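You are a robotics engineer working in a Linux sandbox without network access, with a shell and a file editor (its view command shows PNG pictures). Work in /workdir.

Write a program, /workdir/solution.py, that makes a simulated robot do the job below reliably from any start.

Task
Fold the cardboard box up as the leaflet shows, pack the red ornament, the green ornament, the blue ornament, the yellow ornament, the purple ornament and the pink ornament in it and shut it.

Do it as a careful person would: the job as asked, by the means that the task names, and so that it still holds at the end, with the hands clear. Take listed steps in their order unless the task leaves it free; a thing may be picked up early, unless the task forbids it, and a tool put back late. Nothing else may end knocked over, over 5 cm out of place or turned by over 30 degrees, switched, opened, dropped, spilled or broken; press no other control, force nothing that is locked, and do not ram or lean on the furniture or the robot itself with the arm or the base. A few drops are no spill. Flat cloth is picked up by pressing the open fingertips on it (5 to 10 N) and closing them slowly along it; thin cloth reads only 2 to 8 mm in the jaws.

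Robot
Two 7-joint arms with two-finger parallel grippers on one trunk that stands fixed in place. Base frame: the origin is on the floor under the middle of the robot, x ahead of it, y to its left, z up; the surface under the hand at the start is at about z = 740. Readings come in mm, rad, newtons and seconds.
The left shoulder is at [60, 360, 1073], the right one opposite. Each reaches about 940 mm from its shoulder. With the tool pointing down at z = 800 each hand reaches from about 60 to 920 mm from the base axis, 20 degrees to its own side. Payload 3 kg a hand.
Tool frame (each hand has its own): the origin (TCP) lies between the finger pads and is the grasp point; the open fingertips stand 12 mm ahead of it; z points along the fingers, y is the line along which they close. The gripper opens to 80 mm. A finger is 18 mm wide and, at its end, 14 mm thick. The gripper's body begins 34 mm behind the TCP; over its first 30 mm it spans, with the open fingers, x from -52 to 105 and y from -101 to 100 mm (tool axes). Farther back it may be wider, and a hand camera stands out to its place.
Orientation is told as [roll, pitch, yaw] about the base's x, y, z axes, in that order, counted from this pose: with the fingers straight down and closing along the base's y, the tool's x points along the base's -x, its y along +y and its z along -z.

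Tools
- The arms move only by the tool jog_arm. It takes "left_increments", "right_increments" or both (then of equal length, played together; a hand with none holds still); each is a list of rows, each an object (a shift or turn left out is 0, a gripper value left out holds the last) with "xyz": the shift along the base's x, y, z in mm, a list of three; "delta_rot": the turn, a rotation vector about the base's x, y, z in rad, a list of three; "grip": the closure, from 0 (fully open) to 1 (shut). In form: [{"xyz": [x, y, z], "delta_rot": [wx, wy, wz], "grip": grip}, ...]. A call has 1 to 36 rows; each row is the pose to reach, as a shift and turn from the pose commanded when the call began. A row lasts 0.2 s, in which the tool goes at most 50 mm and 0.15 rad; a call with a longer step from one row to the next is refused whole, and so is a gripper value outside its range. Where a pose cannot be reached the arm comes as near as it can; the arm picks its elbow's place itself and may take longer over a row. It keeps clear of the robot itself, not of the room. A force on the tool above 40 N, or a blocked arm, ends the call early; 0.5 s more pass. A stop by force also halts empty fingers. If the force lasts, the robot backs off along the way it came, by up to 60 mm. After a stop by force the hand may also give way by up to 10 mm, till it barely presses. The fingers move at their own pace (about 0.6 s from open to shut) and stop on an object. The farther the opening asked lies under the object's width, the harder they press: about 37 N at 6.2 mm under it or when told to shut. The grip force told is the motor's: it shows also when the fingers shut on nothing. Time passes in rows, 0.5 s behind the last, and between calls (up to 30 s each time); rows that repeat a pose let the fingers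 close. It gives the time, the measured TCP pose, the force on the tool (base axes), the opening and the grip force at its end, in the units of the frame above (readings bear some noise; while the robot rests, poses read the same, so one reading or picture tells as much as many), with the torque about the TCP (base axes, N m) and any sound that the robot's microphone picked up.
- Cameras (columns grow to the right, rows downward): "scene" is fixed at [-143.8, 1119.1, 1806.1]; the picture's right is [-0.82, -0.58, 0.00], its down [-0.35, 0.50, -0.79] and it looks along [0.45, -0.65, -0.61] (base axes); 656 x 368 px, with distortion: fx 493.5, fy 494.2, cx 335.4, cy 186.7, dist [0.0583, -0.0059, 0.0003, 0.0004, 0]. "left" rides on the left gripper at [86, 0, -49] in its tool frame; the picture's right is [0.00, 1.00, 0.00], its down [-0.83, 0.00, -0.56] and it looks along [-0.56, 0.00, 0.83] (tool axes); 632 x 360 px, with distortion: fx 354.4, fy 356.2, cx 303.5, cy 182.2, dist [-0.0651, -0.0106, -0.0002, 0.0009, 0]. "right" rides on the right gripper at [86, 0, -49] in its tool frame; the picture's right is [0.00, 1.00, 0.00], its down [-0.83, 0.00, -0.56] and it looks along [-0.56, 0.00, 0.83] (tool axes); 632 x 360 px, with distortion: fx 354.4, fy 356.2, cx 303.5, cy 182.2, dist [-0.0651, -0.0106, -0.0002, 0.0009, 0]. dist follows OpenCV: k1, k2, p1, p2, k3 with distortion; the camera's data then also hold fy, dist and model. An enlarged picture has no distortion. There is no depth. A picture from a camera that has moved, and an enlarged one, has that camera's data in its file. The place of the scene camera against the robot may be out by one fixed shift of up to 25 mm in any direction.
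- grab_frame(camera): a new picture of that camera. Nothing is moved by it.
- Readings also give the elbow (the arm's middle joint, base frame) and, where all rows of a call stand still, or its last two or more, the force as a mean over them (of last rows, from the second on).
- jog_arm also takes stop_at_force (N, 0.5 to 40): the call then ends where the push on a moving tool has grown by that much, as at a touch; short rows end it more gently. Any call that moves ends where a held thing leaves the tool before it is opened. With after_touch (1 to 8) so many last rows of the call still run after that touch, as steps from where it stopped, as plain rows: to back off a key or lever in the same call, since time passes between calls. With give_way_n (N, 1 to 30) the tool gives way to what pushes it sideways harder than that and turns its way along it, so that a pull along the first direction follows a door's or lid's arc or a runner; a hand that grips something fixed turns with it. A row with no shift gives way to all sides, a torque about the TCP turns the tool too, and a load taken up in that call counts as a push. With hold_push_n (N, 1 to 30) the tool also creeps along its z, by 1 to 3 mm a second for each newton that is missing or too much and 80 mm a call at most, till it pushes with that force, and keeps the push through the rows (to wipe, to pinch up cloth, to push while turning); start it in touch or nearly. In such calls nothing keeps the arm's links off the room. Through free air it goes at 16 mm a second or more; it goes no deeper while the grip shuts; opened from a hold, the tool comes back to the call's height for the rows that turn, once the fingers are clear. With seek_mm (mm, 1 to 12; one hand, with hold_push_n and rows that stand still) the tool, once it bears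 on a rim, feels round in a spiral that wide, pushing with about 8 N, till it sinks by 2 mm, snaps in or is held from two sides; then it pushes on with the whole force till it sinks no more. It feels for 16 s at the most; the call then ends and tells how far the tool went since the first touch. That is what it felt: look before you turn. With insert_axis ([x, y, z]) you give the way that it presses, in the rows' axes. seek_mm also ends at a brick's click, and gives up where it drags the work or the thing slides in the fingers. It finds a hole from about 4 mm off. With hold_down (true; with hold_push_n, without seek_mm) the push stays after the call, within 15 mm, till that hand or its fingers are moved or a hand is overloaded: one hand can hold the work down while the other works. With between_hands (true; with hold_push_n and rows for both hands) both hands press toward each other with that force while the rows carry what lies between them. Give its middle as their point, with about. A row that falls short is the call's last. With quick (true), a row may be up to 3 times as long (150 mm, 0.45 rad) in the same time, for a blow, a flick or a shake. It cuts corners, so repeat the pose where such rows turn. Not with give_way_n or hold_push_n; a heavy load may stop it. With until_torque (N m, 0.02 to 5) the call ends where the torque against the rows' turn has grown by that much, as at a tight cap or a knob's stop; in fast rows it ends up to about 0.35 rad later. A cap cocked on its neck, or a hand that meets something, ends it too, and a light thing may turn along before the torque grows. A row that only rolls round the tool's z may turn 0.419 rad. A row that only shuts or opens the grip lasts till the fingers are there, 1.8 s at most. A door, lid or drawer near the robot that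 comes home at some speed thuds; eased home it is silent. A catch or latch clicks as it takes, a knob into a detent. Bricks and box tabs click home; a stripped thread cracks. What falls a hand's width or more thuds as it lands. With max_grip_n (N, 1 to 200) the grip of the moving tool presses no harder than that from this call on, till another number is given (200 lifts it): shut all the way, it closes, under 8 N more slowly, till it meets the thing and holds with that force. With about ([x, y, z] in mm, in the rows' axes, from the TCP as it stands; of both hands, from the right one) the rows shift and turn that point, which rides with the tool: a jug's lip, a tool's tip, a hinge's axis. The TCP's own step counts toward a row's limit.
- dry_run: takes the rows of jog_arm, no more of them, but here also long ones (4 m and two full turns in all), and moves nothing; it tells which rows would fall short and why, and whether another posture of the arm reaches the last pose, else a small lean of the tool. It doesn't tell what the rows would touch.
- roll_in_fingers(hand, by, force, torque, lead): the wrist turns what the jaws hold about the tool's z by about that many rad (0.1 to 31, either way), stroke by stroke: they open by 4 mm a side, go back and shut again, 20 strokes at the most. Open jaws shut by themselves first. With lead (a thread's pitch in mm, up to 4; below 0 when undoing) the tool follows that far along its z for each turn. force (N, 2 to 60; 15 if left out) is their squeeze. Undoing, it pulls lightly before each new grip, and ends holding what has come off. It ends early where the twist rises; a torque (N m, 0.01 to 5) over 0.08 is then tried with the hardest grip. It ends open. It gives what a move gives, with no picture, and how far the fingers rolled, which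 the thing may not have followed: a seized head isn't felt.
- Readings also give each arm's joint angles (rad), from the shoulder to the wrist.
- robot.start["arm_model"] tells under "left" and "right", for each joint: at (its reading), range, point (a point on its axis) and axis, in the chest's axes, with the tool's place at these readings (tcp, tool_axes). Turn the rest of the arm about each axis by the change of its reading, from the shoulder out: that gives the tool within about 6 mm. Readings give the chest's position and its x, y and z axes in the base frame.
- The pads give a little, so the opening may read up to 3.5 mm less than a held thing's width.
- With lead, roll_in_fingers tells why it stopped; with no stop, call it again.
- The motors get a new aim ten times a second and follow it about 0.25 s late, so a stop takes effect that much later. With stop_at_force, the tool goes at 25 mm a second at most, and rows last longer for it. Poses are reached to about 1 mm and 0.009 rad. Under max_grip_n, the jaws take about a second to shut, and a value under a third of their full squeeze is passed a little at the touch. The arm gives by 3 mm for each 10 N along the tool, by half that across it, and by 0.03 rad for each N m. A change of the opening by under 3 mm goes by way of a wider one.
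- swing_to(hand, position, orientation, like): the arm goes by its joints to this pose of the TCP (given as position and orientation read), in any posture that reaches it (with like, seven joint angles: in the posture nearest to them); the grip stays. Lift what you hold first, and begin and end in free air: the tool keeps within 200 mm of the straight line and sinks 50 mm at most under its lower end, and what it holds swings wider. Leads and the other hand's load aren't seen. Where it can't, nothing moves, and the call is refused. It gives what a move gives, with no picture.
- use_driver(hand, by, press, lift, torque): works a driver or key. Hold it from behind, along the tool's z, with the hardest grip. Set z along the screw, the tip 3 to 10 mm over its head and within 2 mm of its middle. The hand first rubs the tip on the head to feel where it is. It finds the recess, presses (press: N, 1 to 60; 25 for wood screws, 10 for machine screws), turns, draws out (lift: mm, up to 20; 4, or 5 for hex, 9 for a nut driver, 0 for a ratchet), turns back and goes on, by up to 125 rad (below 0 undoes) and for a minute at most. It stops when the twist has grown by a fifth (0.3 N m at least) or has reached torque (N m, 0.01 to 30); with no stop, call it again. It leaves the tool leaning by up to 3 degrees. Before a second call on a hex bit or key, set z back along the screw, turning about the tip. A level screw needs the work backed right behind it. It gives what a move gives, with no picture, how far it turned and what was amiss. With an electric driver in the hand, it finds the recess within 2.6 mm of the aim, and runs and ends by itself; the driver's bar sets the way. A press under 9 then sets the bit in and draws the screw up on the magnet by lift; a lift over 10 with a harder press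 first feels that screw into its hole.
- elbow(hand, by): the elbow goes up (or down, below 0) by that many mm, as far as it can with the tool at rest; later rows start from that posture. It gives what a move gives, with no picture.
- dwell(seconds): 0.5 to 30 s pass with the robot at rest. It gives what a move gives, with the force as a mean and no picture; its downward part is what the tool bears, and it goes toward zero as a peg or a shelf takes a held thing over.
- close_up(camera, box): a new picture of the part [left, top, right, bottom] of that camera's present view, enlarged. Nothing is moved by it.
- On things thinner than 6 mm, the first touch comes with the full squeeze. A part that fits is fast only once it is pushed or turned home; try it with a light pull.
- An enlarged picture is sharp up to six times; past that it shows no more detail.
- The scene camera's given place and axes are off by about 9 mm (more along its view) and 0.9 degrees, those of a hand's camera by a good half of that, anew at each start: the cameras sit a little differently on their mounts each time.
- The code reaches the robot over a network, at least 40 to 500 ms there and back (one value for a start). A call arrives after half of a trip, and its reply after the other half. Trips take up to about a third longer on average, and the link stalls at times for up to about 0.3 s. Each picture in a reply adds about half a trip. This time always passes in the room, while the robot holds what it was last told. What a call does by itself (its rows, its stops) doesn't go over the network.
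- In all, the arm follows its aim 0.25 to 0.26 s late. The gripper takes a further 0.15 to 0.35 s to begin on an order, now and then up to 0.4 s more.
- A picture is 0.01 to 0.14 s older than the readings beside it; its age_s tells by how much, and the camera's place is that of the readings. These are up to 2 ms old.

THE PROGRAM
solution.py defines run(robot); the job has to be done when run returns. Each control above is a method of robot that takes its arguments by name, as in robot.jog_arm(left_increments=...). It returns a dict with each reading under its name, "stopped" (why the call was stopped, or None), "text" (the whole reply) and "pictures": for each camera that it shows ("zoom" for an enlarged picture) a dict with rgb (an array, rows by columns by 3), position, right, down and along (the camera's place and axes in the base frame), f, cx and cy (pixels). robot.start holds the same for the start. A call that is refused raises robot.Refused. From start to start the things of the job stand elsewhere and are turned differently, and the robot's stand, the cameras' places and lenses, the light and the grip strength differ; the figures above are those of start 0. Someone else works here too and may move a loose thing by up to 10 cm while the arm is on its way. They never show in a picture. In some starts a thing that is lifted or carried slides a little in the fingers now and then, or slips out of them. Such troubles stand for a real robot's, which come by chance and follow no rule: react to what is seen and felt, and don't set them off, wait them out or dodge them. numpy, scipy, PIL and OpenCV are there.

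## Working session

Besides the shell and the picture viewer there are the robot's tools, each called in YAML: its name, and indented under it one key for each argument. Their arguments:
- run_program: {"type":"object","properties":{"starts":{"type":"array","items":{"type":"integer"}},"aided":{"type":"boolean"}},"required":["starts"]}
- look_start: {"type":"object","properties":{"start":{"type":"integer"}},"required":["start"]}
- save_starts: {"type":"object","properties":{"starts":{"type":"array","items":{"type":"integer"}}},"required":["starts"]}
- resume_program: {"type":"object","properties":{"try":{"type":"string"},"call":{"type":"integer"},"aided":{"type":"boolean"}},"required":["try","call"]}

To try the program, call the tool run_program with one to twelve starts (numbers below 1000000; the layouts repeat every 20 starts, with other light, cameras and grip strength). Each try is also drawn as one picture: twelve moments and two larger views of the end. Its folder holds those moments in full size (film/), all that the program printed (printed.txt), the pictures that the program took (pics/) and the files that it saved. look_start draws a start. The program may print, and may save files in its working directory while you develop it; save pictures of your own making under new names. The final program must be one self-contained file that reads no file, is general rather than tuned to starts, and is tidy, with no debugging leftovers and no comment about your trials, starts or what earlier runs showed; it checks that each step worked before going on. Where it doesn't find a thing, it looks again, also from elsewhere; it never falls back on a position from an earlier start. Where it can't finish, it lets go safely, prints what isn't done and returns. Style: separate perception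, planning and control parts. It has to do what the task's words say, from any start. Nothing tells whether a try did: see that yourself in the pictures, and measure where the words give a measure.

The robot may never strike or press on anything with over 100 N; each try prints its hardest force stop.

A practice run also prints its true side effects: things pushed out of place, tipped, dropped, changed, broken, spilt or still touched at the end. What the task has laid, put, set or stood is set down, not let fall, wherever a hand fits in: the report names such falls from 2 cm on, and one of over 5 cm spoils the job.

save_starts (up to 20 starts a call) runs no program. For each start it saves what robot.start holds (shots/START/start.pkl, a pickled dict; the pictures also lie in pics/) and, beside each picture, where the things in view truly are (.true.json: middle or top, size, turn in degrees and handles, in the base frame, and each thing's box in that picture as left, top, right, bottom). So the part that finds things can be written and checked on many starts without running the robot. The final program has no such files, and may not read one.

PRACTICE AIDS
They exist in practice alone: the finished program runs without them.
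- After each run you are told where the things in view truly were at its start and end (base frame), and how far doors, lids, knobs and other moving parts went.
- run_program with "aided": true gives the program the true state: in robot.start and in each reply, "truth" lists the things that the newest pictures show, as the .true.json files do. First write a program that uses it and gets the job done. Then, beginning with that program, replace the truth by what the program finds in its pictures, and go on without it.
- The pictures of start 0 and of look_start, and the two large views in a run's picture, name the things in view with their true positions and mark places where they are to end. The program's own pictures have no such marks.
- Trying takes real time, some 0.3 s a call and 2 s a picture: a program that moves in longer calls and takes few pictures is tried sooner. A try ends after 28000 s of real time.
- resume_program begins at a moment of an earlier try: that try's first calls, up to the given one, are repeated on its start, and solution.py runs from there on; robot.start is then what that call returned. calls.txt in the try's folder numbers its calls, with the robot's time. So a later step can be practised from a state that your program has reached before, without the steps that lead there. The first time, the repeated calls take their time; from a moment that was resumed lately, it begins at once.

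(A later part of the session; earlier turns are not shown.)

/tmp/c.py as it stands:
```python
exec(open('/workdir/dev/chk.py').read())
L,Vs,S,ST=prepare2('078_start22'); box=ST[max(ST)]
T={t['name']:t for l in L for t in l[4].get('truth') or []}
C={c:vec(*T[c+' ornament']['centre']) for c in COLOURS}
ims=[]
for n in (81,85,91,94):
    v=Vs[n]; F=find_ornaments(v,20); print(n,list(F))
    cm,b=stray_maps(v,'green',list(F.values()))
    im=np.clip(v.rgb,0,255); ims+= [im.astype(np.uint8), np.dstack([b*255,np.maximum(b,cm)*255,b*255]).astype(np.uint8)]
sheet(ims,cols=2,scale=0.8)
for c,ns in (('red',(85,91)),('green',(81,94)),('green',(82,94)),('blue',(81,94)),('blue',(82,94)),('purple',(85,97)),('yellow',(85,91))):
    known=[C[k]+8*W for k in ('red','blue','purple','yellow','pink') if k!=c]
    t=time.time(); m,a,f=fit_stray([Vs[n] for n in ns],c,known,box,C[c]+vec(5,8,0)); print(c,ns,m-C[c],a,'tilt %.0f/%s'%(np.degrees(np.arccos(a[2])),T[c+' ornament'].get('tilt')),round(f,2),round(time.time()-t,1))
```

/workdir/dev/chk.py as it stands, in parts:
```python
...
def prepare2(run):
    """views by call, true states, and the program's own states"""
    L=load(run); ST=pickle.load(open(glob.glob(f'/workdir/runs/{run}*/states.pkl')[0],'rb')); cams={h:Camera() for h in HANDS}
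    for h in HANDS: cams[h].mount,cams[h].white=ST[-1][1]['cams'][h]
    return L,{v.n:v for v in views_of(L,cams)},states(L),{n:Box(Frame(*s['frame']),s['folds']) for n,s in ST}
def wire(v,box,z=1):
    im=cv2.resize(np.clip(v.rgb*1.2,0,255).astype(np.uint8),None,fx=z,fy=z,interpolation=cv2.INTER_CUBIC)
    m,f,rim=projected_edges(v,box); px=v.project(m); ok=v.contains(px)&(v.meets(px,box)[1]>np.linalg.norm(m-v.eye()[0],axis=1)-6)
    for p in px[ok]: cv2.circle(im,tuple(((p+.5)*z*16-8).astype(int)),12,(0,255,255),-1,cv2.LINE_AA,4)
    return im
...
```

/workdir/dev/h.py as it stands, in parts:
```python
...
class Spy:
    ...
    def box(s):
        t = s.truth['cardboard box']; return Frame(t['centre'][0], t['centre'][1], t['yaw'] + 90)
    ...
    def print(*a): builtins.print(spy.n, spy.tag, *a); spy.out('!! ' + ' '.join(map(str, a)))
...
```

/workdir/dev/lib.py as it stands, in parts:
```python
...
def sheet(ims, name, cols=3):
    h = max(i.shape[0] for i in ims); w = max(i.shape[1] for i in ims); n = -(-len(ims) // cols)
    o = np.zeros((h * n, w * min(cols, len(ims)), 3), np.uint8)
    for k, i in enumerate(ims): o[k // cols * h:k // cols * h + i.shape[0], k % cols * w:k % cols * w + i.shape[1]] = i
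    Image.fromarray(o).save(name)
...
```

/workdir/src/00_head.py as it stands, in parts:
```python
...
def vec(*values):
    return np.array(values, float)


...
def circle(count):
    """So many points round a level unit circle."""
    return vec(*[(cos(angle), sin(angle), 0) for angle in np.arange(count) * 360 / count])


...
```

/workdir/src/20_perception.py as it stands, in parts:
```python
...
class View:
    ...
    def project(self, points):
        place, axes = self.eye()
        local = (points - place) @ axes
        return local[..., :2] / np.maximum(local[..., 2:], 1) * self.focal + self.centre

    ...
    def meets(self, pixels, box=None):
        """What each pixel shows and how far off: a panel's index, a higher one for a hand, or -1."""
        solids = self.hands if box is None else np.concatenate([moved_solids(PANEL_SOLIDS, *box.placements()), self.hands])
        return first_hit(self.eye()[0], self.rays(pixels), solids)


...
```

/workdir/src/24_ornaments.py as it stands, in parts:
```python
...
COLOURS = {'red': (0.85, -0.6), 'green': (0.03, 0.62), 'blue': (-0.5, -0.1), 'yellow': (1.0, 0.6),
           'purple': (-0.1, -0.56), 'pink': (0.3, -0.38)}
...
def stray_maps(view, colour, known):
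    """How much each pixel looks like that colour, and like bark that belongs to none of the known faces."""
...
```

```bash
cd /workdir && cat src/00_head.py src/10_model.py src/20_perception.py
```

```text
"""Fold a cardboard mailer box from its flat blank, pack six ornaments in it and shut it.

The file has five parts: geometry, the model of the box, perception, planning and control.
Lengths are in mm and angles in degrees.  The box frame has its origin on the table under the
middle of the box's base: u points to the lid, v to the left and w up.
"""
import math
from collections import namedtuple
from contextlib import suppress
from functools import partial
from itertools import product

import cv2
import numpy as np
from scipy import ndimage
from scipy.optimize import least_squares
from scipy.spatial.transform import Rotation

HANDS = ('left', 'right')
SIDE = {'left': 1, 'right': -1}
OTHER = {'left': 'right', 'right': 'left'}
TABLE_Z = 740.0


class Trouble(Exception):
    """A step cannot be finished."""


class Mishap(Trouble):
    """A try at a step went wrong; the step may be tried again."""


# ======================================================================================
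# Geometry
# ======================================================================================

def vec(*values):
    return np.array(values, float)


def sin(angle):
    return math.sin(math.radians(angle))


def cos(angle):
    return math.cos(math.radians(angle))


def unit(v):
    return v / np.linalg.norm(v, axis=-1, keepdims=True)


def turn(axis, angle):
    """Rotation matrix about a unit axis."""
    x, y, z = axis
    k = np.array([[0, -z, y], [z, 0, -x], [-y, x, 0]])
    return np.eye(3) + sin(angle) * k + (1 - cos(angle)) * k @ k


def heading(angle):
    """Unit vector in the u-w plane, raised by the angle from the u axis."""
    return vec(cos(angle), 0, sin(angle))


def circle(count):
    """So many points round a level unit circle."""
    return vec(*[(cos(angle), sin(angle), 0) for angle in np.arange(count) * 360 / count])


U, V, W = np.eye(3)
TOOL_DOWN = np.diag([-1.0, 1.0, -1.0])

Pose = namedtuple('Pose', 'position axes opening')


def rotation_between(start, end):
    return Rotation.from_matrix(end.axes @ start.axes.T).as_rotvec()


def blend(start, end, share):
    axes = Rotation.from_rotvec(share * rotation_between(start, end)).as_matrix() @ start.axes
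    return Pose(start.position + share * (end.position - start.position), axes, end.opening)


class Frame:
    """A place and a turn on the table."""

    def __init__(self, x, y, angle, z=TABLE_Z):
        self.origin, self.angle, self.axes = vec(x, y, z), angle, turn(W, angle)

    def to_base(self, points):
        return self.origin + points @ self.axes.T

    def to_local(self, points):
        return (points - self.origin) @ self.axes

    def moved(self, u=0.0, v=0.0, angle=0.0):
        x, y, z = self.to_base(vec(u, v, 0))
        return Frame(x, y, self.angle + angle, z)

    def towards(self, other, share):
        x, y, z = self.origin + share * (other.origin - self.origin)
        return Frame(x, y, self.angle + share * (other.angle - self.angle), z)

    def near(self, other, distance, angle):
        return np.linalg.norm(self.origin - other.origin) < distance and abs(self.angle - other.angle) < angle

    def path(self, poses):
        """Hand poses given in this frame, told in the base frame."""
        return [Pose(self.to_base(p.position), self.axes @ p.axes, p.opening) for p in poses]



# ======================================================================================
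# The box as the leaflet shows it: card panels joined by creases
# ======================================================================================

PLY = 1.4                                       # half the card's thickness
HALF_LENGTH, HALF_WIDTH = 69.0, 86.5            # the base, from its middle to its creases
SIDE_HEIGHT, WALL_HEIGHT, WALL_TOP = 38.5, 39.0, 6.0
EAR_HINGE, LID_LENGTH, LID_HALF_WIDTH = 66.0, 128.0, 82.0
ORNAMENT_RADIUS, ORNAMENT_HEIGHT = 21.0, 16.0

# In the flat blank a panel hangs on its parent at a crease that lies so far out in that direction.
Panel = namedtuple('Panel', 'parent outward crease outline')


def cut_blank():
    def symmetric(*half):
        return vec(*half, *[(u, -v) for u, v in reversed(half)])

    def ear(length):
        return vec((65.7, 89.4), (65.7, 123.1), (45.7 + length, 123.1), (65.7 + length, 113), (65.7 + length, 89.4))

    panels = {
        'base': Panel(None, U, 0, symmetric((-69.1, 86.5), (69.1, 86.5))),
        'front wall': Panel('base', -U, 69.1, symmetric((-109, 86.8), (-69.1, 86.8))),
        'wall top': Panel('front wall', -U, 108.2, symmetric((-115, 83.4), (-108.2, 83.4))),
        'inner wall': Panel('wall top', -U, 115, symmetric((-151.7, 80.4), (-115, 83.4))),
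        'back wall': Panel('base', U, 69.1, symmetric((69.1, 86), (109, 86))),
        'lid': Panel('back wall', U, 108.2, symmetric((108.2, 82.5), (235.8, 82.5))),
        'flap': Panel('lid', U, 235.6, symmetric((235.6, 77.1), (266.2, 65.2)))}
    side_wall = vec((-66.6, 86.5), (-66.6, 125), (66.6, 125), (66.6, 86.5))
    tab = vec((-151.7, 30), (-154.7, 32), (-154.7, 63), (-151.7, 65))
    wing = vec((113.5, 82), (116.6, 91), (123.6, 98.7), (133.8, 105.6), (147.3, 112.7), (216.7, 112.7), (228.9, 82))
    for hand, side in SIDE.items():
        panels[hand + ' side'] = Panel('base', side * V, 86.5, side_wall * (1, side))
        panels[hand + ' front ear'] = Panel(hand + ' side', -U, 65.7, ear(50.3) * (-1, side))
        panels[hand + ' back ear'] = Panel(hand + ' side', U, 65.7, ear(45.9) * (1, side))
        panels[hand + ' tab'] = Panel('inner wall', -U, 151.7, tab * (1, side))
        panels[hand + ' wing'] = Panel('lid', side * V, 82, wing * (1, side))
    return panels


PANELS = cut_blank()
NAMES = list(PANELS)


class Box:
    """Where the box stands and how far each panel is folded up."""

    def __init__(self, frame, folds=None):
        self.frame, self.folds = frame, {**dict.fromkeys(NAMES, 0.0), **(folds or {})}

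    def folded(self, folds):
        return Box(self.frame, {**self.folds, **folds})

    def placed(self, frame):
        return Box(frame, self.folds)

    def placements(self):
        """Rotations and shifts that take each panel from the flat blank to the base frame."""
        done = {None: (self.frame.axes, self.frame.to_base(PLY * W))}
        for name, panel in PANELS.items():
            axes, shift = done[panel.parent]
            fold = turn((panel.outward[1], -panel.outward[0], 0), self.folds[name])
            hinge = panel.crease * panel.outward
            done[name] = axes @ fold, shift + axes @ (hinge - fold @ hinge)
        return np.array([done[name][0] for name in NAMES]), np.array([done[name][1] for name in NAMES])

    def locate(self, panels, points):
        """Points of the flat blank, each on the panel with that index, in the base frame."""
        axes, shifts = self.placements()
        return np.einsum('nij,nj->ni', axes[panels], points) + shifts[panels]


def outline_normals(outline):
    """The outward normal of each edge of a convex outline."""
    step = np.roll(outline, -1, 0) - outline
    normals = unit(step[:, ::-1] * (1, -1))
    return normals * np.sign(np.sum(normals * (outline - outline.mean(0)), 1))[:, None]


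def prism(outline, low, high):
    """A convex solid as planes (normal, offset), always nine of them."""
    normals = outline_normals(outline)
    planes = [(*n, 0, n @ p) for n, p in zip(normals, outline)] + [(0, 0, -1, -low)]
    return vec(*planes, *[(0, 0, 1, high)] * (9 - len(planes)))


def moved_solids(solids, axes, shifts):
    normals = solids[..., :3] @ np.swapaxes(axes, -1, -2)
    return np.dstack([normals, solids[..., 3] + np.sum(normals * shifts[..., None, :], -1)])


def sample_edges(spacing=4.0):
    """Points along all panel outlines: the panel's index, the point, the way along and the way out."""
    rows = []
    for index, panel in enumerate(PANELS.values()):
        for start, end, out in zip(panel.outline, np.roll(panel.outline, -1, 0), outline_normals(panel.outline)):
            count = int(np.linalg.norm(end - start) / spacing)
            rows += [(index, *(start + (end - start) * (k + 0.5) / count), 0, *unit(end - start), 0, *out, 0)
                     for k in range(count)]
    rows = np.array(rows)
    return rows[:, 0].astype(int), rows[:, 1:4], rows[:, 4:7], rows[:, 7:]


def sample_faces(spacing=5.0):
    """Points all over the panels: the panel's index and the point."""
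    grid = np.mgrid[-160:270:spacing, -125:125:spacing, 0:1].reshape(3, -1).T
    panels, points = np.nonzero(np.all(PANEL_SOLIDS[..., :3] @ grid.T < PANEL_SOLIDS[..., 3:], 1))
    return np.concatenate([panels, EDGE_PANEL]), np.concatenate([grid[points], EDGE_POINT])


def block(x0, x1, y0, y1, z0, z1):
    return prism(vec((x0, y0), (x0, y1), (x1, y1), (x1, y0)), z0, z1)


PANEL_SOLIDS = np.array([prism(panel.outline, -PLY, PLY) for panel in PANELS.values()])
EDGE_PANEL, EDGE_POINT, EDGE_ALONG, EDGE_OUT = sample_edges()
EDGE_IS_CUT = np.all([(EDGE_PANEL == k) | np.any((EDGE_POINT + 0.45 * EDGE_OUT) @ solid[:, :3].T > solid[:, 3] + 0.3, 1)
                      for k, solid in enumerate(PANEL_SOLIDS)], 0)
CARD_PANEL, CARD_POINT = sample_faces()


def half_height(axis):
    """How far an ornament with that axis reaches below its middle."""
    return ORNAMENT_RADIUS * np.linalg.norm(axis[..., :2], axis=-1) + ORNAMENT_HEIGHT / 2 * np.abs(axis[..., 2])


# The hand in its tool frame.
OPEN, SHUT = 80.0, 0.0
TIP, HALF_FINGER, FINGER = 12.0, 9.0, 14.0      # fingertip ahead of the TCP, half width, thickness
CAMERA_PLACE, CAMERA_SLANT = (86.0, 0.0, -49.0), 34.2
FINGER_SOLIDS = np.array([block(-HALF_FINGER, HALF_FINGER, 0, FINGER, -34, TIP),
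                          prism(vec((0, -5.5), (FINGER, -5.5), (26.5, -27), (26.5, -34), (0, -34)),
                                -HALF_FINGER, HALF_FINGER)[:, [2, 0, 1, 3]]])
BODY_SOLIDS = np.array([block(-20, 20, -101, 101, -45, -34), block(-31, 31, -101, 101, -115, -45),
                        block(-52, 0, -25, 25, -90, -45), block(0, 106, -26, 26, -90, -34), block(-57, 57, -57, 57, -330, -105)])


def hand_solids(pose, with_body=True):
    """The two fingers and, if wanted, the gripper's body, its camera and the wrist."""
    finger = moved_solids(FINGER_SOLIDS, np.eye(3), pose.opening / 2 * V)
    parts = [finger, finger * (1, -1, 1, 1)] + [BODY_SOLIDS] * with_body
    return moved_solids(np.concatenate(parts), pose.axes, pose.position)


def clearance(pose, points):
    """How far the hand stays from the nearest of the points."""
    solids = hand_solids(pose)
    return np.min(np.max(solids[..., :3] @ points.T - solids[..., 3:], 1))


# ======================================================================================
# Perception
# ======================================================================================

CARD_TINT = 0.4                                 # how much redder than the table the card is, as log(red / blue)
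FOUND, WELL_FOUND = 0.5, 0.6                    # shares of the box's outline


def sample(image, pixels, outside=0.0):
    """Values of an image between its pixels."""
    flat = pixels.reshape(-1, 2).astype(np.float32)
    padded = np.resize(flat, (math.ceil(max(len(flat), 1) / 1000), 1000, 2))
    values = cv2.remap(image, padded, None, cv2.INTER_LINEAR, borderValue=[outside] * 3)
    return values.reshape(-1, *image.shape[2:])[:len(flat)].reshape(*pixels.shape[:-1], *image.shape[2:])


def first_hit(eye, rays, solids):
    """For each ray the index of the nearest convex solid that it meets (-1 for none) and how far that is."""
    planes = solids.astype(np.float32)
    slope = planes[..., :3] @ rays.T.astype(np.float32)
    slope[np.abs(slope) < 1e-9] = 1e-9
    reach = (planes[..., 3] - planes[..., :3] @ eye.astype(np.float32))[..., None] / slope
    enter = np.where(slope < 0, reach, 0).max(1).clip(0)
    leave = np.where(slope > 0, reach, np.inf).min(1)
    depth = np.where(enter < leave, enter, np.inf)
    nearest = depth.min(0)
    return np.where(np.isfinite(nearest), depth.argmin(0), -1), nearest


class Camera:
    """What is learnt about a hand camera: how it sits on its mount and how it shows the table's white."""

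    def __init__(self):
        self.mount, self.white = np.zeros(6), None


class View:
    """A picture without distortion, with its camera and with the hands that hide parts of it."""

    def __init__(self, picture, camera, hands):
        self.camera, self.hands = camera, hands + (0, 0, 0, 5)
        self.place = vec(*picture['position'])
        self.axes = np.stack([unit(vec(*picture[name])) for name in ('right', 'down', 'along')], 1)
        self.focal, self.centre = vec(picture['f'], picture.get('fy', picture['f'])), vec(picture['cx'], picture['cy'])
        matrix = vec((self.focal[0], 0, self.centre[0]), (0, self.focal[1], self.centre[1]), (0, 0, 1))
        rgb = cv2.undistort(np.ascontiguousarray(picture['rgb']), matrix, vec(*picture.get('dist', [0] * 5)))
        self.size = vec(*rgb.shape[1::-1])
        self.rgb = cv2.GaussianBlur(rgb.astype(np.float32), (0, 0), 0.7)
        logs = np.log(self.rgb + 6)
        if camera.white is None:
            bright = logs[logs[..., 2] > np.percentile(logs[..., 2], 80)]
            camera.white = np.median(bright - bright.mean(1, keepdims=True), 0)
        self.logs = logs - camera.white
        self.light, self.tint = self.logs.mean(2), self.logs[..., 0] - self.logs[..., 2]
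        green = 2 * self.logs[..., 1] - self.logs[..., 0] - self.logs[..., 2]
        self.chroma = np.dstack([self.tint, green])
        self.card = np.clip(self.tint / CARD_TINT * 2 - 0.5, 0, 1) * np.clip((0.4 - np.abs(green)) / 0.16, 0, 1)
        ridges = cv2.morphologyEx(self.light, cv2.MORPH_BLACKHAT, cv2.getStructuringElement(cv2.MORPH_ELLIPSE, (9, 9)))
        self.ridges = cv2.GaussianBlur(ridges, (0, 0), 1)

    def eye(self):
        mount = self.camera.mount
        return self.place + self.axes @ mount[:3], self.axes @ Rotation.from_rotvec(np.radians(mount[3:])).as_matrix()

    def project(self, points):
        place, axes = self.eye()
        local = (points - place) @ axes
        return local[..., :2] / np.maximum(local[..., 2:], 1) * self.focal + self.centre

    def rays(self, pixels):
        flat = (pixels - self.centre) / self.focal
        return unit(np.concatenate([flat, np.ones_like(flat[..., :1])], -1)) @ self.eye()[1].T

    def at_height(self, pixels, z):
        place, rays = self.eye()[0], self.rays(pixels)
        return place + rays * (z - place[2]) / np.minimum(rays[..., 2:], -1e-3)

    def contains(self, pixels, margin=3):
        return np.all((pixels > margin) & (pixels < self.size - 1 - margin), -1)

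    def meets(self, pixels, box=None):
        """What each pixel shows and how far off: a panel's index, a higher one for a hand, or -1."""
        solids = self.hands if box is None else np.concatenate([moved_solids(PANEL_SOLIDS, *box.placements()), self.hands])
        return first_hit(self.eye()[0], self.rays(pixels), solids)


Edges = namedtuple('Edges', 'panels points pixels normals')


def projected_edges(view, box):
    """The outline points in a picture: the middle of the card's edge, how squarely the camera
    sees that edge, and the Edges at its outer rim.  A normal is a pixel long, or about a mm if that is more."""
    axes, shifts = (x[EDGE_PANEL] for x in box.placements())
    middle, along, out = (np.einsum('nij,nj->ni', axes, x) for x in (EDGE_POINT, EDGE_ALONG, EDGE_OUT))
    middle += shifts
    pixels = view.project(middle)
    normals = unit(view.project(middle + along) - pixels + 1e-9)[:, ::-1] * (1, -1)
    normals *= np.sign(np.sum(normals * (view.project(middle + out) - pixels), 1))[:, None]
    normals *= np.clip(330 / np.linalg.norm(middle - view.eye()[0], axis=1, keepdims=True), 1, 4)
    face = np.sign(np.sum(normals * (view.project(middle + axes[..., 2]) - pixels), 1))[:, None]
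    rim = Edges(EDGE_PANEL, EDGE_POINT + PLY * face * W, view.project(middle + PLY * face * axes[..., 2]), normals)
    return middle, np.sum(out * unit(view.eye()[0] - middle), 1), rim


def outer_edges(view, box):
    """The points of the box's outline against the background, with their normals in the picture."""
    edges = projected_edges(view, box)[2]
    for offset in (1.0, 4.0):
        free = view.meets(edges.pixels + offset * edges.normals, box)[0] < 0
        edges = Edges(*[x[free] for x in edges])
    return edges


def match_edges(view, edges, reach):
    """How far along its normal each outline point finds card ending against the table; nan where it doesn't."""
    steps = np.arange(-reach - 3, reach + 3.01, 0.5)
    pixels = edges.pixels[:, None] + steps[:, None] * edges.normals[:, None]
    card, blue = sample(view.card, pixels, np.nan), sample(view.rgb[..., 2], pixels, np.nan)
    rise = np.nan_to_num((blue[:, 2:] - blue[:, :-2])[:, 4:-4] / (blue[:, 10:] + 10))
    ends = np.nan_to_num(card[:, :-10] - card[:, 10:])
    steps = steps[5:-5]
    score = np.where(ends > 0.35, rise, 0) * np.exp(-0.5 * (steps / (reach + 1)) ** 2)
    best, rows = score[:, 1:-1].argmax(1) + 1, np.arange(len(score))
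    before, peak, after = (rise[rows, best + k] for k in (-1, 0, 1))
    offset = steps[best] + 0.25 * np.clip((before - after) / np.minimum(before - 2 * peak + after, -1e-6), -2, 2)
    return np.where(score[rows, best] > 0.04, offset, np.nan)


def fit_box(views, box, unsure=(), cameras=(), reaches=(12, 7, 4, 3)):
    """Fits the box's outline to the views by its place, its raised folds and the given cameras' mounts.

    The folds named as unsure may change much, the others little.  Returns the box and the share of
    its outline that was found where it should be.
    """
    folds = [name for name, panel in PANELS.items()
             if name in unsure or abs(box.folds[name]) > 5 or name == 'lid' and box.folds[panel.parent] > 5]

    def build(values):
        for k, camera in enumerate(cameras):
            camera.mount = values[3 + len(folds) + 6 * k:][:6]
        return Box(Frame(*values[:3]), {**box.folds, **dict(zip(folds, values[3:]))})

    def places(values, matches):
        state = build(values)
        return np.concatenate([np.sum(view.project(state.locate(e.panels, e.points)) * e.normals, 1)
                               / np.sum(e.normals ** 2, 1) for view, e in matches])

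    start = vec(*box.frame.origin[:2], box.frame.angle, *[box.folds[name] for name in folds], *[0] * 6 * len(cameras))
    spread = vec(30, 30, 10, *[12 if name in unsure else 2 for name in folds], *[3, 3, 3, .3, .3, .3] * len(cameras))
    values, found = start.copy(), 0.0
    values[3 + len(folds):] = np.ravel([camera.mount for camera in cameras])
    for reach in reaches:
        state = build(values)
        matches = [(view, outer_edges(view, state)) for view in views]
        matches = [(view, Edges(*[x[view.contains(e.pixels)] for x in e])) for view, e in matches]
        offsets = np.concatenate([match_edges(view, e, reach) for view, e in matches])
        good = np.isfinite(offsets)
        if good.sum() < 12:
            return box, 0.0
        now = places(values, matches)
        slopes = np.stack([(places(values + 0.01 * step, matches) - now) / 0.01 for step in np.eye(len(values))], 1)[good]
        change = np.zeros(len(values))
        for scale in np.geomspace(reach / 2, max(reach / 8, 0.5), 5):
            weighted = slopes.T / (1 + ((offsets[good] - slopes @ change) / scale) ** 2) / (3 * scale ** 2)
            change = np.linalg.solve(weighted @ slopes + np.diag(spread ** -2),
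                                     weighted @ offsets[good] + (start - values) / spread ** 2)
        values = values + change
        found = np.sum(np.abs(offsets[good] - slopes @ change) < 1.5) / len(offsets)
    return build(values), found


def search_box(views, box, span, turns):
    """The place, within the span and the turns of the given one, where the box's outline fits best."""
    shifts = np.stack(np.meshgrid(*[np.arange(-span, span + 1, 14.0)] * 2, [0]), -1).reshape(-1, 1, 3)
    angles = np.arange(-turns, turns + 1, 4.0)
    scores = np.zeros((len(angles), len(shifts)))
    for view in views:
        card = cv2.GaussianBlur(view.card, (0, 0), 3)
        edges = outer_edges(view, box)
        edges = Edges(*[x[::max(len(x) // 100, 1)] for x in edges])
        for k, angle in enumerate(angles):
            pixels = view.project(box.placed(box.frame.moved(angle=angle)).locate(edges.panels, edges.points) + shifts)
            step = sample(card, pixels - 9 * edges.normals, np.nan) - sample(card, pixels + 9 * edges.normals, np.nan)
            scores[k] += np.nansum(step, 1)
    k, shift = np.unravel_index(scores.argmax(), scores.shape)
    return box.placed(Frame(*(box.frame.origin + shifts[shift, 0])[:2], box.frame.angle + angles[k]))


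def edge_evidence(view, box):
    """How well the picture bears out the edges: as card ending against the table, or as dark cut lines."""
    middle, facing, rim = projected_edges(view, box)
    pixels = view.project(middle)
    shown = view.contains(pixels) & (view.meets(pixels, box)[1] > np.linalg.norm(middle - view.eye()[0], axis=1) - 6)
    inner, outer = (rim.pixels + side * 2 * rim.normals for side in (-1, 1))
    alone = view.meets(outer, box)[0] < 0
    dark = np.minimum(sample(view.ridges, pixels) / 0.2, 1.5) * np.clip(facing * 2, 0, 1)
    step = np.minimum(np.abs(sample(view.light, outer) - sample(view.light, inner)) / 0.5, 1)
    card = sample(view.card, inner)
    seen = np.where(alone, np.maximum(card - sample(view.card, outer), 0) * (1 + step) / 2, step / 2)
    return np.sum(shown * (alone | EDGE_IS_CUT) * (np.maximum(seen, dark) + card - 1.3))


def coverage(view, box):
    """How much more card than other things the box would cover in the picture."""
    pixels = np.mgrid[4:view.size[0] - 4:8, 4:view.size[1] - 4:8].reshape(2, -1).T
    shown = view.meets(pixels, box)[0]
    return np.sum(sample(view.card, pixels[(shown >= 0) & (shown < len(NAMES))]) - 0.5)


def search_lid(views, box):
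    """The angles of the back wall and the lid, roughly, at which the box covers the most card."""
    states = [box.folded({'back wall': wall, 'lid': lid}) for wall, lid in product(range(0, 91, 9), repeat=2)]
    return max(states, key=lambda state: sum(coverage(view, state) for view in views))


def measure_fold(views, box, name):
    """The angle at which the panel fits the views best."""
    def evidence(angle):
        state = box.folded({name: angle})
        return sum(edge_evidence(view, state) + coverage(view, state) for view in views)

    rough = max(range(-40, 131, 3) if 'ear' in name else range(-3, 116, 3), key=evidence)
    return max(rough + np.arange(-2.0, 2.1), key=evidence)


def track_box(views, box, expected, held):
    """Finds the box near where it was and measures the folds for which an angle is expected."""
    def better(*fits):
        return max(fits, key=lambda fit: fit[1])

    fit = fit_box(views, box.folded(expected))
    if fit[1] < WELL_FOUND and not held:
        fit = better(fit, fit_box(views, search_box(views, fit[0], 112, 32)))
    if 'lid' in expected:
        hinges = ('back wall', 'lid')
        fit = better(*[fit_box(views, start, hinges) for start in (fit[0], search_lid(views, fit[0]))])
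    box = fit[0]
    carriers = [fold for fold in expected if any(PANELS[other].parent == fold for other in expected)]
    for fold in [*expected, *carriers]:
        box = box.folded({fold: measure_fold(views, box, fold)})
    return fit_box(views, box) if expected else fit
```

```bash
cd /workdir && cat src/40_arms.py src/50_bench.py; grep -n "ornament" -i src/30_planning.py
```

```text
# ======================================================================================
# Control: the arms
# ======================================================================================

ROW_LENGTH, ROW_TURN, ROWS_A_CALL = 45.0, 0.14, 36


class Arms:
    """Plays paths of hand poses, given in the base frame, and keeps the latest readings."""

    def __init__(self, robot):
        self.robot, self.reading = robot, robot.start
        self.aim = {hand: self.pose(hand) for hand in HANDS}
        self.halted = {}                        # the openings at which stops have left the jaws
        self.heard = ''

    def pose(self, hand):
        axes = Rotation.from_euler('xyz', self.reading[hand + '_orientation']).as_matrix() @ TOOL_DOWN
        return Pose(vec(*self.reading[hand + '_position']), axes, self.reading[hand + '_opening'])

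    def force(self, hand):
        return vec(*self.reading[hand + '_wrist_force'])

    def picture(self, camera):
        return self.robot.grab_frame(camera=camera)['pictures'][camera]

    def move(self, paths, step=ROW_LENGTH, rest=0, **options):
        """Moves the hands together through equally long paths.  True if a touch ended the move."""
        rows = self._rows(paths, step)
        rows += rows[-1:] * rest
        while rows:
            call = rows[:ROWS_A_CALL]
            increments = {hand + '_increments': [self._increment(hand, row[hand]) for row in call] for hand in paths}
            self._note(self.robot.jog_arm(**increments, **options))
            stopped, text = self.reading['stopped'], self.reading['text']
            if not stopped and 'out of reach' not in text:
                self.aim.update(call[-1])
                rows = rows[len(call):]
                continue
            if 'as much as was asked' in text:
                for hand in paths:
                    self._stopped_on_way(hand, call[-1][hand])
                return True
            for hand in paths:
                self.aim[hand] = self.pose(hand)._replace(opening=call[0][hand].opening)
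                self.halted[hand] = self.pose(hand).opening
            if 'held thing' not in text:
                raise Mishap('the arm was stopped: %s' % (stopped or 'a place is out of reach'))
            rows = self._rows({hand: [row[hand] for row in rows[self._last_row() - 1:]] for hand in paths}, step)
        return False

    def swing(self, hand, pose, posture):
        """Goes to the pose by the joints, into the posture nearest to the given one."""
        orientation = Rotation.from_matrix(pose.axes @ TOOL_DOWN.T).as_euler('xyz')
        self._note(self.robot.swing_to(hand=hand, position=pose.position.tolist(),
                                       orientation=orientation.tolist(), like=list(posture)))
        if self.reading['stopped']:
            self.aim[hand] = self.pose(hand)
            raise Mishap('the arm was stopped: %s' % self.reading['stopped'])
        self.aim[hand] = pose._replace(opening=self.aim[hand].opening)

    def _rows(self, paths, step):
        rows, last = [], {hand: self.aim[hand] for hand in paths}
        for poses in zip(*paths.values()):
            goal = dict(zip(paths, poses))
            count = math.ceil(max(max(np.linalg.norm(goal[hand].position - last[hand].position) / step,
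                                      np.linalg.norm(rotation_between(last[hand], goal[hand])) / ROW_TURN, 1)
                                  for hand in paths))
            rows += [{hand: blend(last[hand], goal[hand], (k + 1) / count) for hand in paths} for k in range(count)]
            last = goal
        return rows

    def _increment(self, hand, pose):
        row = {'xyz': (pose.position - self.aim[hand].position).tolist(),
               'delta_rot': rotation_between(self.aim[hand], pose).tolist()}
        if abs(pose.opening - self.halted.get(hand, math.inf)) > 3:     # for a smaller change they would open wide first
            self.halted.pop(hand, None)
            row['grip'] = float(np.clip(1 - pose.opening / OPEN, 0, 1))
        return row

    def _stopped_on_way(self, hand, goal):
        aim = self.aim[hand]
        way = goal.position - aim.position
        self.aim[hand] = blend(aim, goal, (self.pose(hand).position - aim.position) @ way / max(way @ way, 1e-9))

    def _last_row(self):
        return int(self.reading['text'].split('stopped in row ')[1].split()[0])

    def _note(self, reading):
        self.reading = reading
        self.heard += ' '.join(line for line in reading['text'].split('\n') if line.startswith('heard'))


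# ======================================================================================
# Control: hands and eyes at the box
# ======================================================================================

ELBOW_UP, ELBOW_OUT = (0, 0, 0, 2.3, 0, 0.8, -1.5), (1.7, -1, -1.4, 2.5, -1, 1.3, -0.6)
POSTURE = {'left': ELBOW_OUT, 'right': ELBOW_UP}
CLEAR_HEIGHT = 100.0                            # above this the fingers pass over the box


class Bench:
    """Moves the hands along paths in the box frame, holds the box and keeps track of it by sight."""

    def __init__(self, robot):
        self.arms = Arms(robot)
        self.cameras = {hand: Camera() for hand in HANDS}
        self.box = Box(Frame(500, 140, 0))
        self.holder, self.grasp = None, None
        self.doubted = None                     # the place of the box that a check from near by has called in question
        self.room = None                        # the x of the table's near and far end, and the y of the free lane

    # ---- Moving

    def move(self, paths, rest=1, frame=None, **options):
        """Plays paths that are laid out for the left hand; a shorter one waits at its end."""
        count = max(len(path) for path in paths.values())
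        frame = frame or self.box.frame
        return self.arms.move({hand: frame.path(mirrored(hand, path + path[-1:] * (count - len(path))))
                               for hand, path in paths.items()}, rest=rest, **options)

    def slide(self, poses, goal, **options):
        """Moves hands that keep their places on the box, so that it goes to the goal."""
        frames = slide_frames(self.box.frame, goal)
        self.arms.move({hand: [frame.path(mirrored(hand, [pose]))[0] for frame in frames] for hand, pose in poses.items()},
                       rest=1, **options)

    def swing(self, hand, pose, posture):
        self.arms.swing(hand, self.box.frame.path(mirrored(hand, [pose]))[0], posture)

    def local(self, hand, pose):
        """A pose of the base frame as the paths tell it."""
        frame = self.box.frame
        return mirrored(hand, [Pose(frame.to_local(pose.position), frame.axes.T @ pose.axes, pose.opening)])[0]

    def aim(self, hand):
        return self.local(hand, self.arms.aim[hand])

    def pose(self, hand):
        return self.local(hand, self.arms.pose(hand))

    def force(self, hand):
        return self.arms.force(hand) @ self.box.frame.axes * (1, SIDE[hand], 1)

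    def stand_by(self, *hands, pose=None):
        """Lifts the hands clear and brings them, in their usual posture, to where they see the box."""
        pose = pose or watch_pose()
        paths = {}
        for hand in hands:
            u, v, w = self.aim(hand).position
            back = [low_pass_pose()] if v < -30 and u < 0 else []
            paths[hand] = [shifted(self.aim(hand), w=max(CLEAR_HEIGHT - w, 0)), *back, pose]
        self.move(paths, rest=0)
        for hand in hands:
            self.swing(hand, pose, POSTURE[hand])

    # ---- Looking

    def view(self, hand):
        solids = np.concatenate([hand_solids(self.arms.pose(other), other != hand) for other in HANDS])
        return View(self.arms.picture(hand), self.cameras[hand], solids)

    def watching(self):
        return lid_watch_pose() if self.box.folds['back wall'] > 20 else watch_pose()

    def look(self, hands, expected=None):
        """Finds the box anew, if need be from higher up, and measures the folds that are expected to have changed."""
        expected = expected or {}
        for next_try in (watch_pose(0, 125, 380), None):
            box, found = track_box([self.view(hand) for hand in hands], self.box, expected, bool(self.holder))
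            if found > FOUND:
                self.box = self.box.placed(box.frame).folded({fold: box.folds[fold] for fold in expected})
                return
            if next_try:
                self.stand_by(*hands, pose=next_try)
        raise Mishap('the box is not in sight')

    def check_place(self, hands):
        """Makes sure that the box is still where it was, and returns the frame in which it is seen now."""
        box, found = fit_box([self.view(hand) for hand in hands], self.box)
        if found > FOUND and box.frame.near(self.box.frame, 5, 2):
            return box.frame
        doubted, self.doubted = self.doubted, None
        if doubted and doubted.near(self.box.frame, 3, 1.5):        # a better look has borne the place out since
            return self.box.frame
        self.doubted = self.box.frame
        raise Mishap('the box is not where it was')

    def hover(self, paths):
        """Brings the hands over the box and checks its place before they go down."""
        self.move(paths)
        self.check_place(HANDS)

    # ---- Holding

    def working_frame(self):
        near, far, y = self.room
        return Frame(working_x(near, far, self.box), y, 0)

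    def hold(self, hand, grasp):
        """Holds the box with that hand in that grasp, the other hand standing by."""
        if (self.holder, self.grasp) == (hand, grasp):
            return
        if self.holder:
            last = self.holder
            self.release()
            self.stand_by(last, pose=self.watching())
            self.look(HANDS)
        if GRASPS[grasp].opening == OPEN:
            self.press(hand, grasp)
        else:
            self.pinch(hand, grasp)

    def press(self, hand, grasp):
        """Holds the blank down."""
        pose = GRASPS[grasp]
        if grasp == 'lid':                      # the other arm has to reach in under this one
            self.swing(hand, watch_pose(120), ELBOW_UP)
        self.hover({hand: [shifted(pose, w=60)]})
        self.move({hand: [shifted(pose, w=w) for w in (35, 20, 10, 6)]}, rest=0)
        if not self.move({hand: [shifted(pose, w=-6)]}, step=1.5, rest=0, stop_at_force=4):
            raise Mishap('the holding hand did not meet the card')
        self.holder, self.grasp = hand, grasp
        self.move({hand: [self.aim(hand)]}, rest=4, hold_push_n=24, hold_down=True, insert_axis=[0, 0, -1])

    def pinch(self, hand, grasp):
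        """Takes the box by its double front wall and slides it to where there is most room."""
        pose, goal = GRASPS[grasp], self.working_frame()
        self.hover({hand: [shifted(pose, w=68, opening=30)]})
        self.move({hand: [shifted(pose, w=23, opening=30)]}, rest=0)
        self.move({hand: [shifted(pose, opening=30)]}, step=12)
        self.holder, self.grasp = hand, grasp
        self.move({hand: [pose]})
        if not 4 < self.pose(hand).opening < 13:
            raise Mishap('the fingers missed the front wall')
        if not self.box.frame.near(goal, 15, 5):
            self.slide({hand: pose}, goal)
            self.box = self.box.placed(goal)
            self.stand_by(OTHER[hand], pose=self.watching())
            self.look([OTHER[hand]])

    def leave_in_place(self, folds=()):
        """Lets the box stand free where there is most room, and measures those folds."""
        self.release()
        self.stand_by(*HANDS, pose=lid_watch_pose())
        self.look(HANDS, {fold: self.box.folds[fold] for fold in folds})
        if not self.box.frame.near(self.working_frame(), 25, 8):
            self.pinch('left', 'corner')
            self.release()
            self.stand_by('left', pose=lid_watch_pose())
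            self.look(HANDS)

    def release(self):
        """The holding hand lets go and rises clear."""
        hand, self.holder = self.holder, None
        if hand:
            pose = self.aim(hand)
            if GRASPS[self.grasp].opening == SHUT:
                pose = pose._replace(opening=30)
                self.move({hand: [pose]})
            self.move({hand: [shifted(pose, w=75)]}, rest=0)
340:GRIP_DEPTH = 9.0                                # how far the fingertips reach down an ornament
342:CARRY_LEVEL = 64.0                              # of the face, which takes the ornament just over the walls
343:PACKING_ROOM = vec((-30, -55), (38, 55))        # for the ornaments' middles, clear of the flap and the wings
345:# u, v and the hand's yaw, in an order that leaves the fingers room beside each ornament.
349:# From where the right hand looks for ornaments: beside the box, over it, then farther afield.
358:    """Whether an ornament lies where the wings and the flap can pass it."""
362:def ornament_grip(face, yaw, opening):
363:    """Jaws round the ornament whose face has its middle there."""
380:    """Points on the card and on the rims of those ornaments, in the box frame."""
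381:    rim = ORNAMENT_RADIUS * circle(36)
386:    """The grip on an ornament that keeps the hand clear of the box and of the other ornaments."""
391:        return min(clearance(ornament_grip(face, *choice), points), 8) + opening / 5 - abs(yaw - 45) / 90
393:    return ornament_grip(face, *max(product(range(-75, 106, 15), (PICK_OPENING, 50)), key=merit))
397:    """Where the next ornament goes: in or near its slot, else wherever there is room, else on top of another one."""
401:        face = vec(u, v, level + ORNAMENT_HEIGHT)
402:        gaps = [np.linalg.norm((face - other)[:2]) - 2 * ORNAMENT_RADIUS for other in packed if other[2] > level + 6]
403:        pose = ornament_grip(face, yaw, PUT_OPENING)
413:    on_top = [(*np.clip(face[:2], *PACKING_ROOM), yaw, FLOOR + ORNAMENT_HEIGHT) for face in packed for yaw in yaws]
```

```bash
cd /workdir && sed -n 335,425p src/30_planning.py; grep -n "def watch_pose" -A12 src/30_planning.py; grep -n "def shifted" -B30 -A40 src/30_planning.py | head -130
```

```text
# ---- Packing.  These poses are the right hand's own, not mirrored.

FLOOR = 2 * PLY
GRIP_DEPTH = 9.0                                # how far the fingertips reach down an ornament
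PICK_OPENING, PUT_OPENING = 60.0, 45.5
CARRY_LEVEL = 64.0                              # of the face, which takes the ornament just over the walls
PACKING_ROOM = vec((-30, -55), (38, 55))        # for the ornaments' middles, clear of the flap and the wings

# u, v and the hand's yaw, in an order that leaves the fingers room beside each ornament.
SLOTS = ((1, -9, -20), (38, 19, 30), (38, -38, -35), (8, 55, 88), (-30, 27, -5), (-11, -55, 66))


# From where the right hand looks for ornaments: beside the box, over it, then farther afield.
SEARCH_PLACES = ((0, 300), (0, 30), (0, 170), (-150, 200), (150, 300), (0, 430), (-150, 30), (0, -100))


def in_box(face):
    return abs(face[0]) < HALF_LENGTH - 10 and abs(face[1]) < HALF_WIDTH - 10


def well_packed(face):
    """Whether an ornament lies where the wings and the flap can pass it."""
    return face[0] > PACKING_ROOM[0, 0] - 4 and abs(face[1]) < PACKING_ROOM[1, 1] + 4


def ornament_grip(face, yaw, opening):
    """Jaws round the ornament whose face has its middle there."""
    return Pose(face + (TIP - GRIP_DEPTH) * W, upright(yaw), opening)


def at_level(pose, level):
    """The grip, raised or lowered till the face is at that level."""
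    return shifted(pose, w=level + TIP - GRIP_DEPTH - pose.position[2])


def carry_path(start, end):
    """From one grip's place to above another's, low and clear of the raised lid."""
    outer = max(start.position[1], end.position[1], key=abs)
    gate = Pose(vec(0, np.clip(outer, -150, 150), 0), end.axes, start.opening)
    return [at_level(pose, CARRY_LEVEL)._replace(opening=start.opening) for pose in (start, gate, end)]


def obstacles(box, faces):
    """Points on the card and on the rims of those ornaments, in the box frame."""
    rim = ORNAMENT_RADIUS * circle(36)
    return np.concatenate([box.frame.to_local(box.locate(CARD_PANEL, CARD_POINT))] + [face + rim for face in faces])


def pick_pose(box, face, others):
    """The grip on an ornament that keeps the hand clear of the box and of the other ornaments."""
    points = obstacles(box, others)

    def merit(choice):
        yaw, opening = choice
        return min(clearance(ornament_grip(face, *choice), points), 8) + opening / 5 - abs(yaw - 45) / 90

    return ornament_grip(face, *max(product(range(-75, 106, 15), (PICK_OPENING, 50)), key=merit))


def put_pose(box, packed):
    """Where the next ornament goes: in or near its slot, else wherever there is room, else on top of another one."""
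    points = obstacles(box, packed)

    def room(u, v, yaw, level=FLOOR):
        face = vec(u, v, level + ORNAMENT_HEIGHT)
        gaps = [np.linalg.norm((face - other)[:2]) - 2 * ORNAMENT_RADIUS for other in packed if other[2] > level + 6]
        pose = ornament_grip(face, yaw, PUT_OPENING)
        return min(clearance(pose, points), *gaps, 4), pose

    def best(choices):
        return max((room(*choice) for choice in choices), key=lambda found: round(found[0]))

    u, v, yaw = next((slot for slot in SLOTS if all(np.linalg.norm(slot[:2] - face[:2]) > 15 for face in packed)))
    yaws = range(-75, 91, 15)
    near = [(*np.clip((u + du, v + dv), *PACKING_ROOM), yaw + dyaw) for dyaw, du, dv in product((0, -8, 8), *[(0, -2, 2)] * 2)]
    anywhere = product(*np.linspace(*PACKING_ROOM, 12).T, yaws)
    on_top = [(*np.clip(face[:2], *PACKING_ROOM), yaw, FLOOR + ORNAMENT_HEIGHT) for face in packed for yaw in yaws]
    for choices in (near, anywhere, on_top):
        spare, pose = best(choices)
        if spare >= 1.5:
            return pose
    raise Trouble('there is no room for it in the box')


# ---- Shutting the lid

def flap_point(wall, lid, direction, radius):
    """A point on the outer face of the flap, which points that way."""
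    return lid_point(wall, lid, LID_LENGTH) + radius * heading(direction) + PLY * heading(direction - 90)
43:def watch_pose(u=20.0, v=125.0, w=235.0):
44-    """Above and beside the box, with the hand camera looking across it."""
45-    return Pose(vec(u, v, w), upright(), OPEN)
46-
47-
48-def low_pass_pose():
49-    """From here a hand can reach across under the other arm."""
50-    return Pose(vec(-110, 100, 110), upright(), SHUT)
51-
52-
53-def lid_watch_pose():
54-    """High enough to show the raised lid clear of the fingers."""
55-    return watch_pose(55, 85, 300)
2-
3-# ======================================================================================
4-# Planning: hand paths in the box frame.  They are laid out for the left hand; mirrored()
5-# gives the right hand's.
6-# ======================================================================================
7-
8-MIRROR = np.diag([1.0, -1.0, 1.0])
9-
10-
11-def mirrored(hand, path):
12-    if hand == 'left':
13-        return list(path)
14-    return [Pose(MIRROR @ p.position, MIRROR @ p.axes @ MIRROR, p.opening) for p in path]
15-
16-
17-def across(path):
18-    """The right hand's path that puts its fingers where the left hand's would be."""
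19-    return mirrored('right', [pose._replace(axes=pose.axes * (-1, -1, 1)) for pose in path])
20-
21-
22-def upright(yaw=-90.0, lean=0.0, pitch=0.0):
23-    """Tool axes with the fingers down; the wrist leans to the left and pitches to the front."""
24-    return turn(V, -pitch) @ turn(U, -lean) @ turn(W, yaw) @ TOOL_DOWN
25-
26-
27-def touching(at, axes, opening, point=(0, 0, 0)):
28-    """The pose that brings a point of the tool to a place."""
29-    return Pose(vec(*at) - axes @ vec(*point), axes, opening)
30-
31-
32:def shifted(pose, u=0.0, v=0.0, w=0.0, opening=None):
33-    return Pose(pose.position + vec(u, v, w), pose.axes, pose.opening if opening is None else opening)
34-
35-
36-def descent(pose):
37-    """The way down to a pose, slow enough at its end to touch softly."""
38-    return [shifted(pose, w=w) for w in (30, 14, 9, 6, 4.8, 3.6, 2.4, 1.2, 0)]
39-
40-
41-# ---- Looking
42-
43-def watch_pose(u=20.0, v=125.0, w=235.0):
44-    """Above and beside the box, with the hand camera looking across it."""
45-    return Pose(vec(u, v, w), upright(), OPEN)
46-
47-
48-def low_pass_pose():
49-    """From here a hand can reach across under the other arm."""
50-    return Pose(vec(-110, 100, 110), upright(), SHUT)
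51-
52-
53-def lid_watch_pose():
54-    """High enough to show the raised lid clear of the fingers."""
55-    return watch_pose(55, 85, 300)
56-
57-
58-def survey_pose(eye, aim):
59-    """Puts the hand camera at the eye, looking ahead and down at the aim's u."""
60-    pitch = math.degrees(math.atan2(aim - eye[0], eye[2])) - CAMERA_SLANT
61-    return touching(eye, upright(0, 0, pitch), OPEN, CAMERA_PLACE)
62-
63-
64-# ---- Where to work
65-
66-LEFT_REACHES_EAR = 448.0                        # nearer than this x, the left arm would fold up too far
67-
68-
69-def working_x(near, far, box):
70-    """Where the box has room on the table as far as it is folded, and is well within both arms' reach."""
71-    front = 90 if box.folds['inner wall'] > 45 else 170
72-    back = 277 if box.folds['back wall'] < 30 else 232
```

```bash
cd /workdir && ./mk2 >/dev/null; cat dev/off.py; cat runs/078_start22/dev.txt | tail -20; timeout 300 python /tmp/c.py
```

```text
import glob, pickle, time, sys
for _f in sorted(glob.glob('/workdir/src/[0-9]*.py')): exec(compile(open(_f).read(),_f,'exec'))
from PIL import Image
np.set_printoptions(precision=2,suppress=True,linewidth=200)
def load(run):
    L=pickle.load(open(glob.glob(f'/workdir/runs/{run}*/log.pkl')[0],'rb'))
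    for n,tag,name,kw,d in L:
        for p in d['pictures'].values(): p['rgb']=cv2.imdecode(p['rgb'],1)
    return L
def pics(L): return [(n,tag,c,p,d) for n,tag,name,kw,d in L for c,p in d['pictures'].items()]
def sheet(ims,name='m.png',cols=3,scale=1):
    if scale!=1: ims=[cv2.resize(i,None,fx=scale,fy=scale,interpolation=cv2.INTER_AREA) for i in ims]
    ims=[np.dstack([i]*3) if i.ndim==2 else i for i in ims]
    h=max(i.shape[0] for i in ims); w=max(i.shape[1] for i in ims); n=-(-len(ims)//cols)
    o=np.zeros((h*n,w*min(cols,len(ims)),3),np.uint8)
    for k,i in enumerate(ims): o[k//cols*h:k//cols*h+i.shape[0],k%cols*w:k%cols*w+i.shape[1]]=i
    Image.fromarray(o).save('/workdir/'+name)

def rpose(d,h):
    return Pose(vec(*d[h+'_position']),Rotation.from_euler('xyz',d[h+'_orientation']).as_matrix()@TOOL_DOWN,d[h+'_opening'])
def views_of(L,cams):
    out=[]; last=L[0][4]
    for n,tag,name,kw,d in L:
        if 'left_position' in d: last=d
        for c,p in d['pictures'].items():
            if n and c in HANDS:
                v=View(p,cams[c],np.concatenate([hand_solids(rpose(last,h),h!=c) for h in HANDS])); v.n,v.tag,v.hand,v.truth,v.reading=n,tag,c,{t['name']:t for t in d.get('truth') or []},last; out.append(v)
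    return out
def truth_box(L):
    t=[t for l in L for t in l[4].get('truth') or [] if t['name']=='cardboard box'][-1]; return Frame(*t['centre'][:2],t['yaw']+90)
def overlay(v,box,z=2,reach=3):
    im=cv2.resize(np.clip(v.rgb*1.2,0,255).astype(np.uint8),None,fx=z,fy=z,interpolation=cv2.INTER_CUBIC); e=outer_edges(v,box); o=match_edges(v,e,reach)
    for p,k in zip(e.pixels,o):
        if v.contains(p): cv2.circle(im,tuple(((p+.5)*z*16-8).astype(int)),20,(0,255,0) if abs(k)<1.5 else (255,0,0),-1,cv2.LINE_AA,4)
    return im
  5 orn red [ 0.1 -0.2 -0. ] gre [-0.8  1.3 -0. ] blu [-0.3  1.1 -0. ] yel [-0.4  0.7 -0. ] pur [-0.4  0.  -0. ] pin [-0.5  0.6  0. ] | 
  7 orn red [-0.5  0.9  0.5] gre [-1.1  1.7  1.3] blu [ 0.5  1.4 -0.6]
18 red [ -32 -144   11] t170 gre [-109 -275   14] t0 blu [ -33 -198   14] t0 yel [ -33 -274   14] t0 pur [  43 -198   14] t0 pin [  43 -274   14] t0
 21 orn gre [-0.7  1.4 -0. ] blu [-0.1 -0.1 -0. ] yel [-0.4  0.7 -0. ] pur [-0.2  1.  -0. ] pin [-0.5  0.7  0. ]
 23 orn gre [-1.   0.8  0.8] yel [-0.5  1.1 -0.1]
34 red [ -32 -144   11] t170 gre [-25 -71  24] t92 blu [ -33 -198   14] t0 yel [ -33 -274   14] t0 pur [  43 -198   14] t0 pin [  43 -274   14] t0
 37 orn blu [-0.4  1.  -0. ] yel [-0.3  0.6 -0. ] pur [-0.4 -0.1 -0. ] pin [-0.5  0.6  0. ]
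 39 orn blu [-0.5  1.4  0.1] yel [-1.7  2.3  2.1] pur [-0.7  1.2  0.3]
50 red [ -32 -144   11] t170 gre [-25 -71  24] t92 blu [ 26 -29  11] t180 yel [ -33 -274   14] t0 pur [  43 -198   14] t0 pin [  43 -274   14] t0
 53 orn yel [-0.3  0.8 -0. ] pur [-0.2  0.8 -0. ] pin [-0.4  0.7  0. ]
 55 orn yel [-0.9  0.3  1.2] pin [-2.   0.3  1.2]
66 red [ -32 -144   11] t170 gre [-25 -71  24] t92 blu [ 26 -29  11] t180 yel [   6 -112    8] t0 pur [  43 -198   14] t0 pin [  43 -274   14] t0
 69 orn pur [-0.4  0.9 -0. ] pin [-0.6  0.8  0. ]
 71 orn yel [-0.2  2.1 -0.9] pur [-0.3  0.8  0.1] pin [-1.5  1.8  2. ]
82 red [ -32 -144   11] t170 gre [-25 -71  24] t92 blu [ 26 -29  11] t180 yel [   6 -112    8] t0 pur [  11 -207   14] t180 pin [  43 -274   14] t0
97 red [ -32 -144   11] t170 gre [-25 -71  24] t92 blu [ 26 -29  11] t180 yel [   6 -112    8] t0 pur [  11 -207   14] t180 pin [  43 -274   14] t0
81 []
85 ['yellow']
91 ['yellow']
94 []
red (85, 91) [-1.82  2.22 -1.46] [-0.06 -0.04 -1.  ] tilt 176/170 0.73 0.5
green (81, 94) [-13.36 -11.38  -2.67] [-0.7  -0.07  0.71] tilt 44/92 0.0 0.4
green (82, 94) [-0.34  4.81 -1.62] [-0.04  0.96  0.27] tilt 74/92 0.12 0.4
blue (81, 94) [ 0.48  9.67 20.06] [-0.67  0.1   0.73] tilt 43/180 0.0 0.4
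blue (82, 94) [-0.07 13.01 10.36] [ 0.1  -0.77 -0.63] tilt 129/180 0.04 0.4
purple (85, 97) [-0.2   1.49 -3.61] [-0.08 -0.02 -1.  ] tilt 176/180 0.73 0.4
yellow (85, 91) [-2.14  0.42  6.52] [-0.02 -0.31  0.95] tilt 18/0 0.31 0.4
```

```bash
cd /workdir && cat > /tmp/d.py <<'E'
exec(open('/workdir/dev/chk.py').read())
L,Vs,S,ST=prepare2('078_start22'); box=ST[max(ST)]
T={t['name']:t for l in L for t in l[4].get('truth') or []}
C={c:vec(*T[c+' ornament']['centre']) for c in COLOURS}
print(T['green ornament']); print(box.frame.origin, box.frame.angle, S[max(S)].frame.origin)
ims=[]
for n in (81,82,94):
    v=Vs[n]; spot=C['blue']
    pixels = np.mgrid[:v.size[1]:4, :v.size[0]:4][::-1].transpose(1, 2, 0)
    idx,depth=v.meets(pixels.reshape(-1,2),box)
    hidden=((depth<np.linalg.norm(spot-v.place)-15)&(idx!=0)).reshape(pixels.shape[:2])
    shown=cv2.resize((~hidden).astype(np.float32), v.light.shape[::-1])
    cm,b=stray_maps(v,'blue',[])
    im=wire(v,box)
    m=np.dstack([b*255,b*255,b*255*shown+100*(1-shown)]).astype(np.uint8)
    for c in ('green','blue'):
        p=v.project(C[c]); cv2.circle(im,tuple(p.astype(int)),3,(255,0,0),-1); cv2.circle(m,tuple(p.astype(int)),3,(255,0,0),-1)
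    ims+=[im,m]
sheet(ims,cols=2,scale=0.8)
E
timeout 200 python /tmp/d.py
```

```text
{'name': 'green ornament', 'centre': [419.0, 75.0, 764.0], 'size': [42.0, 42.0, 16.0], 'yaw': 177.0, 'tilt': 92, 'foot_top_z': [735.0, 792.0]}
[447.83 146.11 740.  ] 2.2595903676494697 [444. 146. 740.]
```

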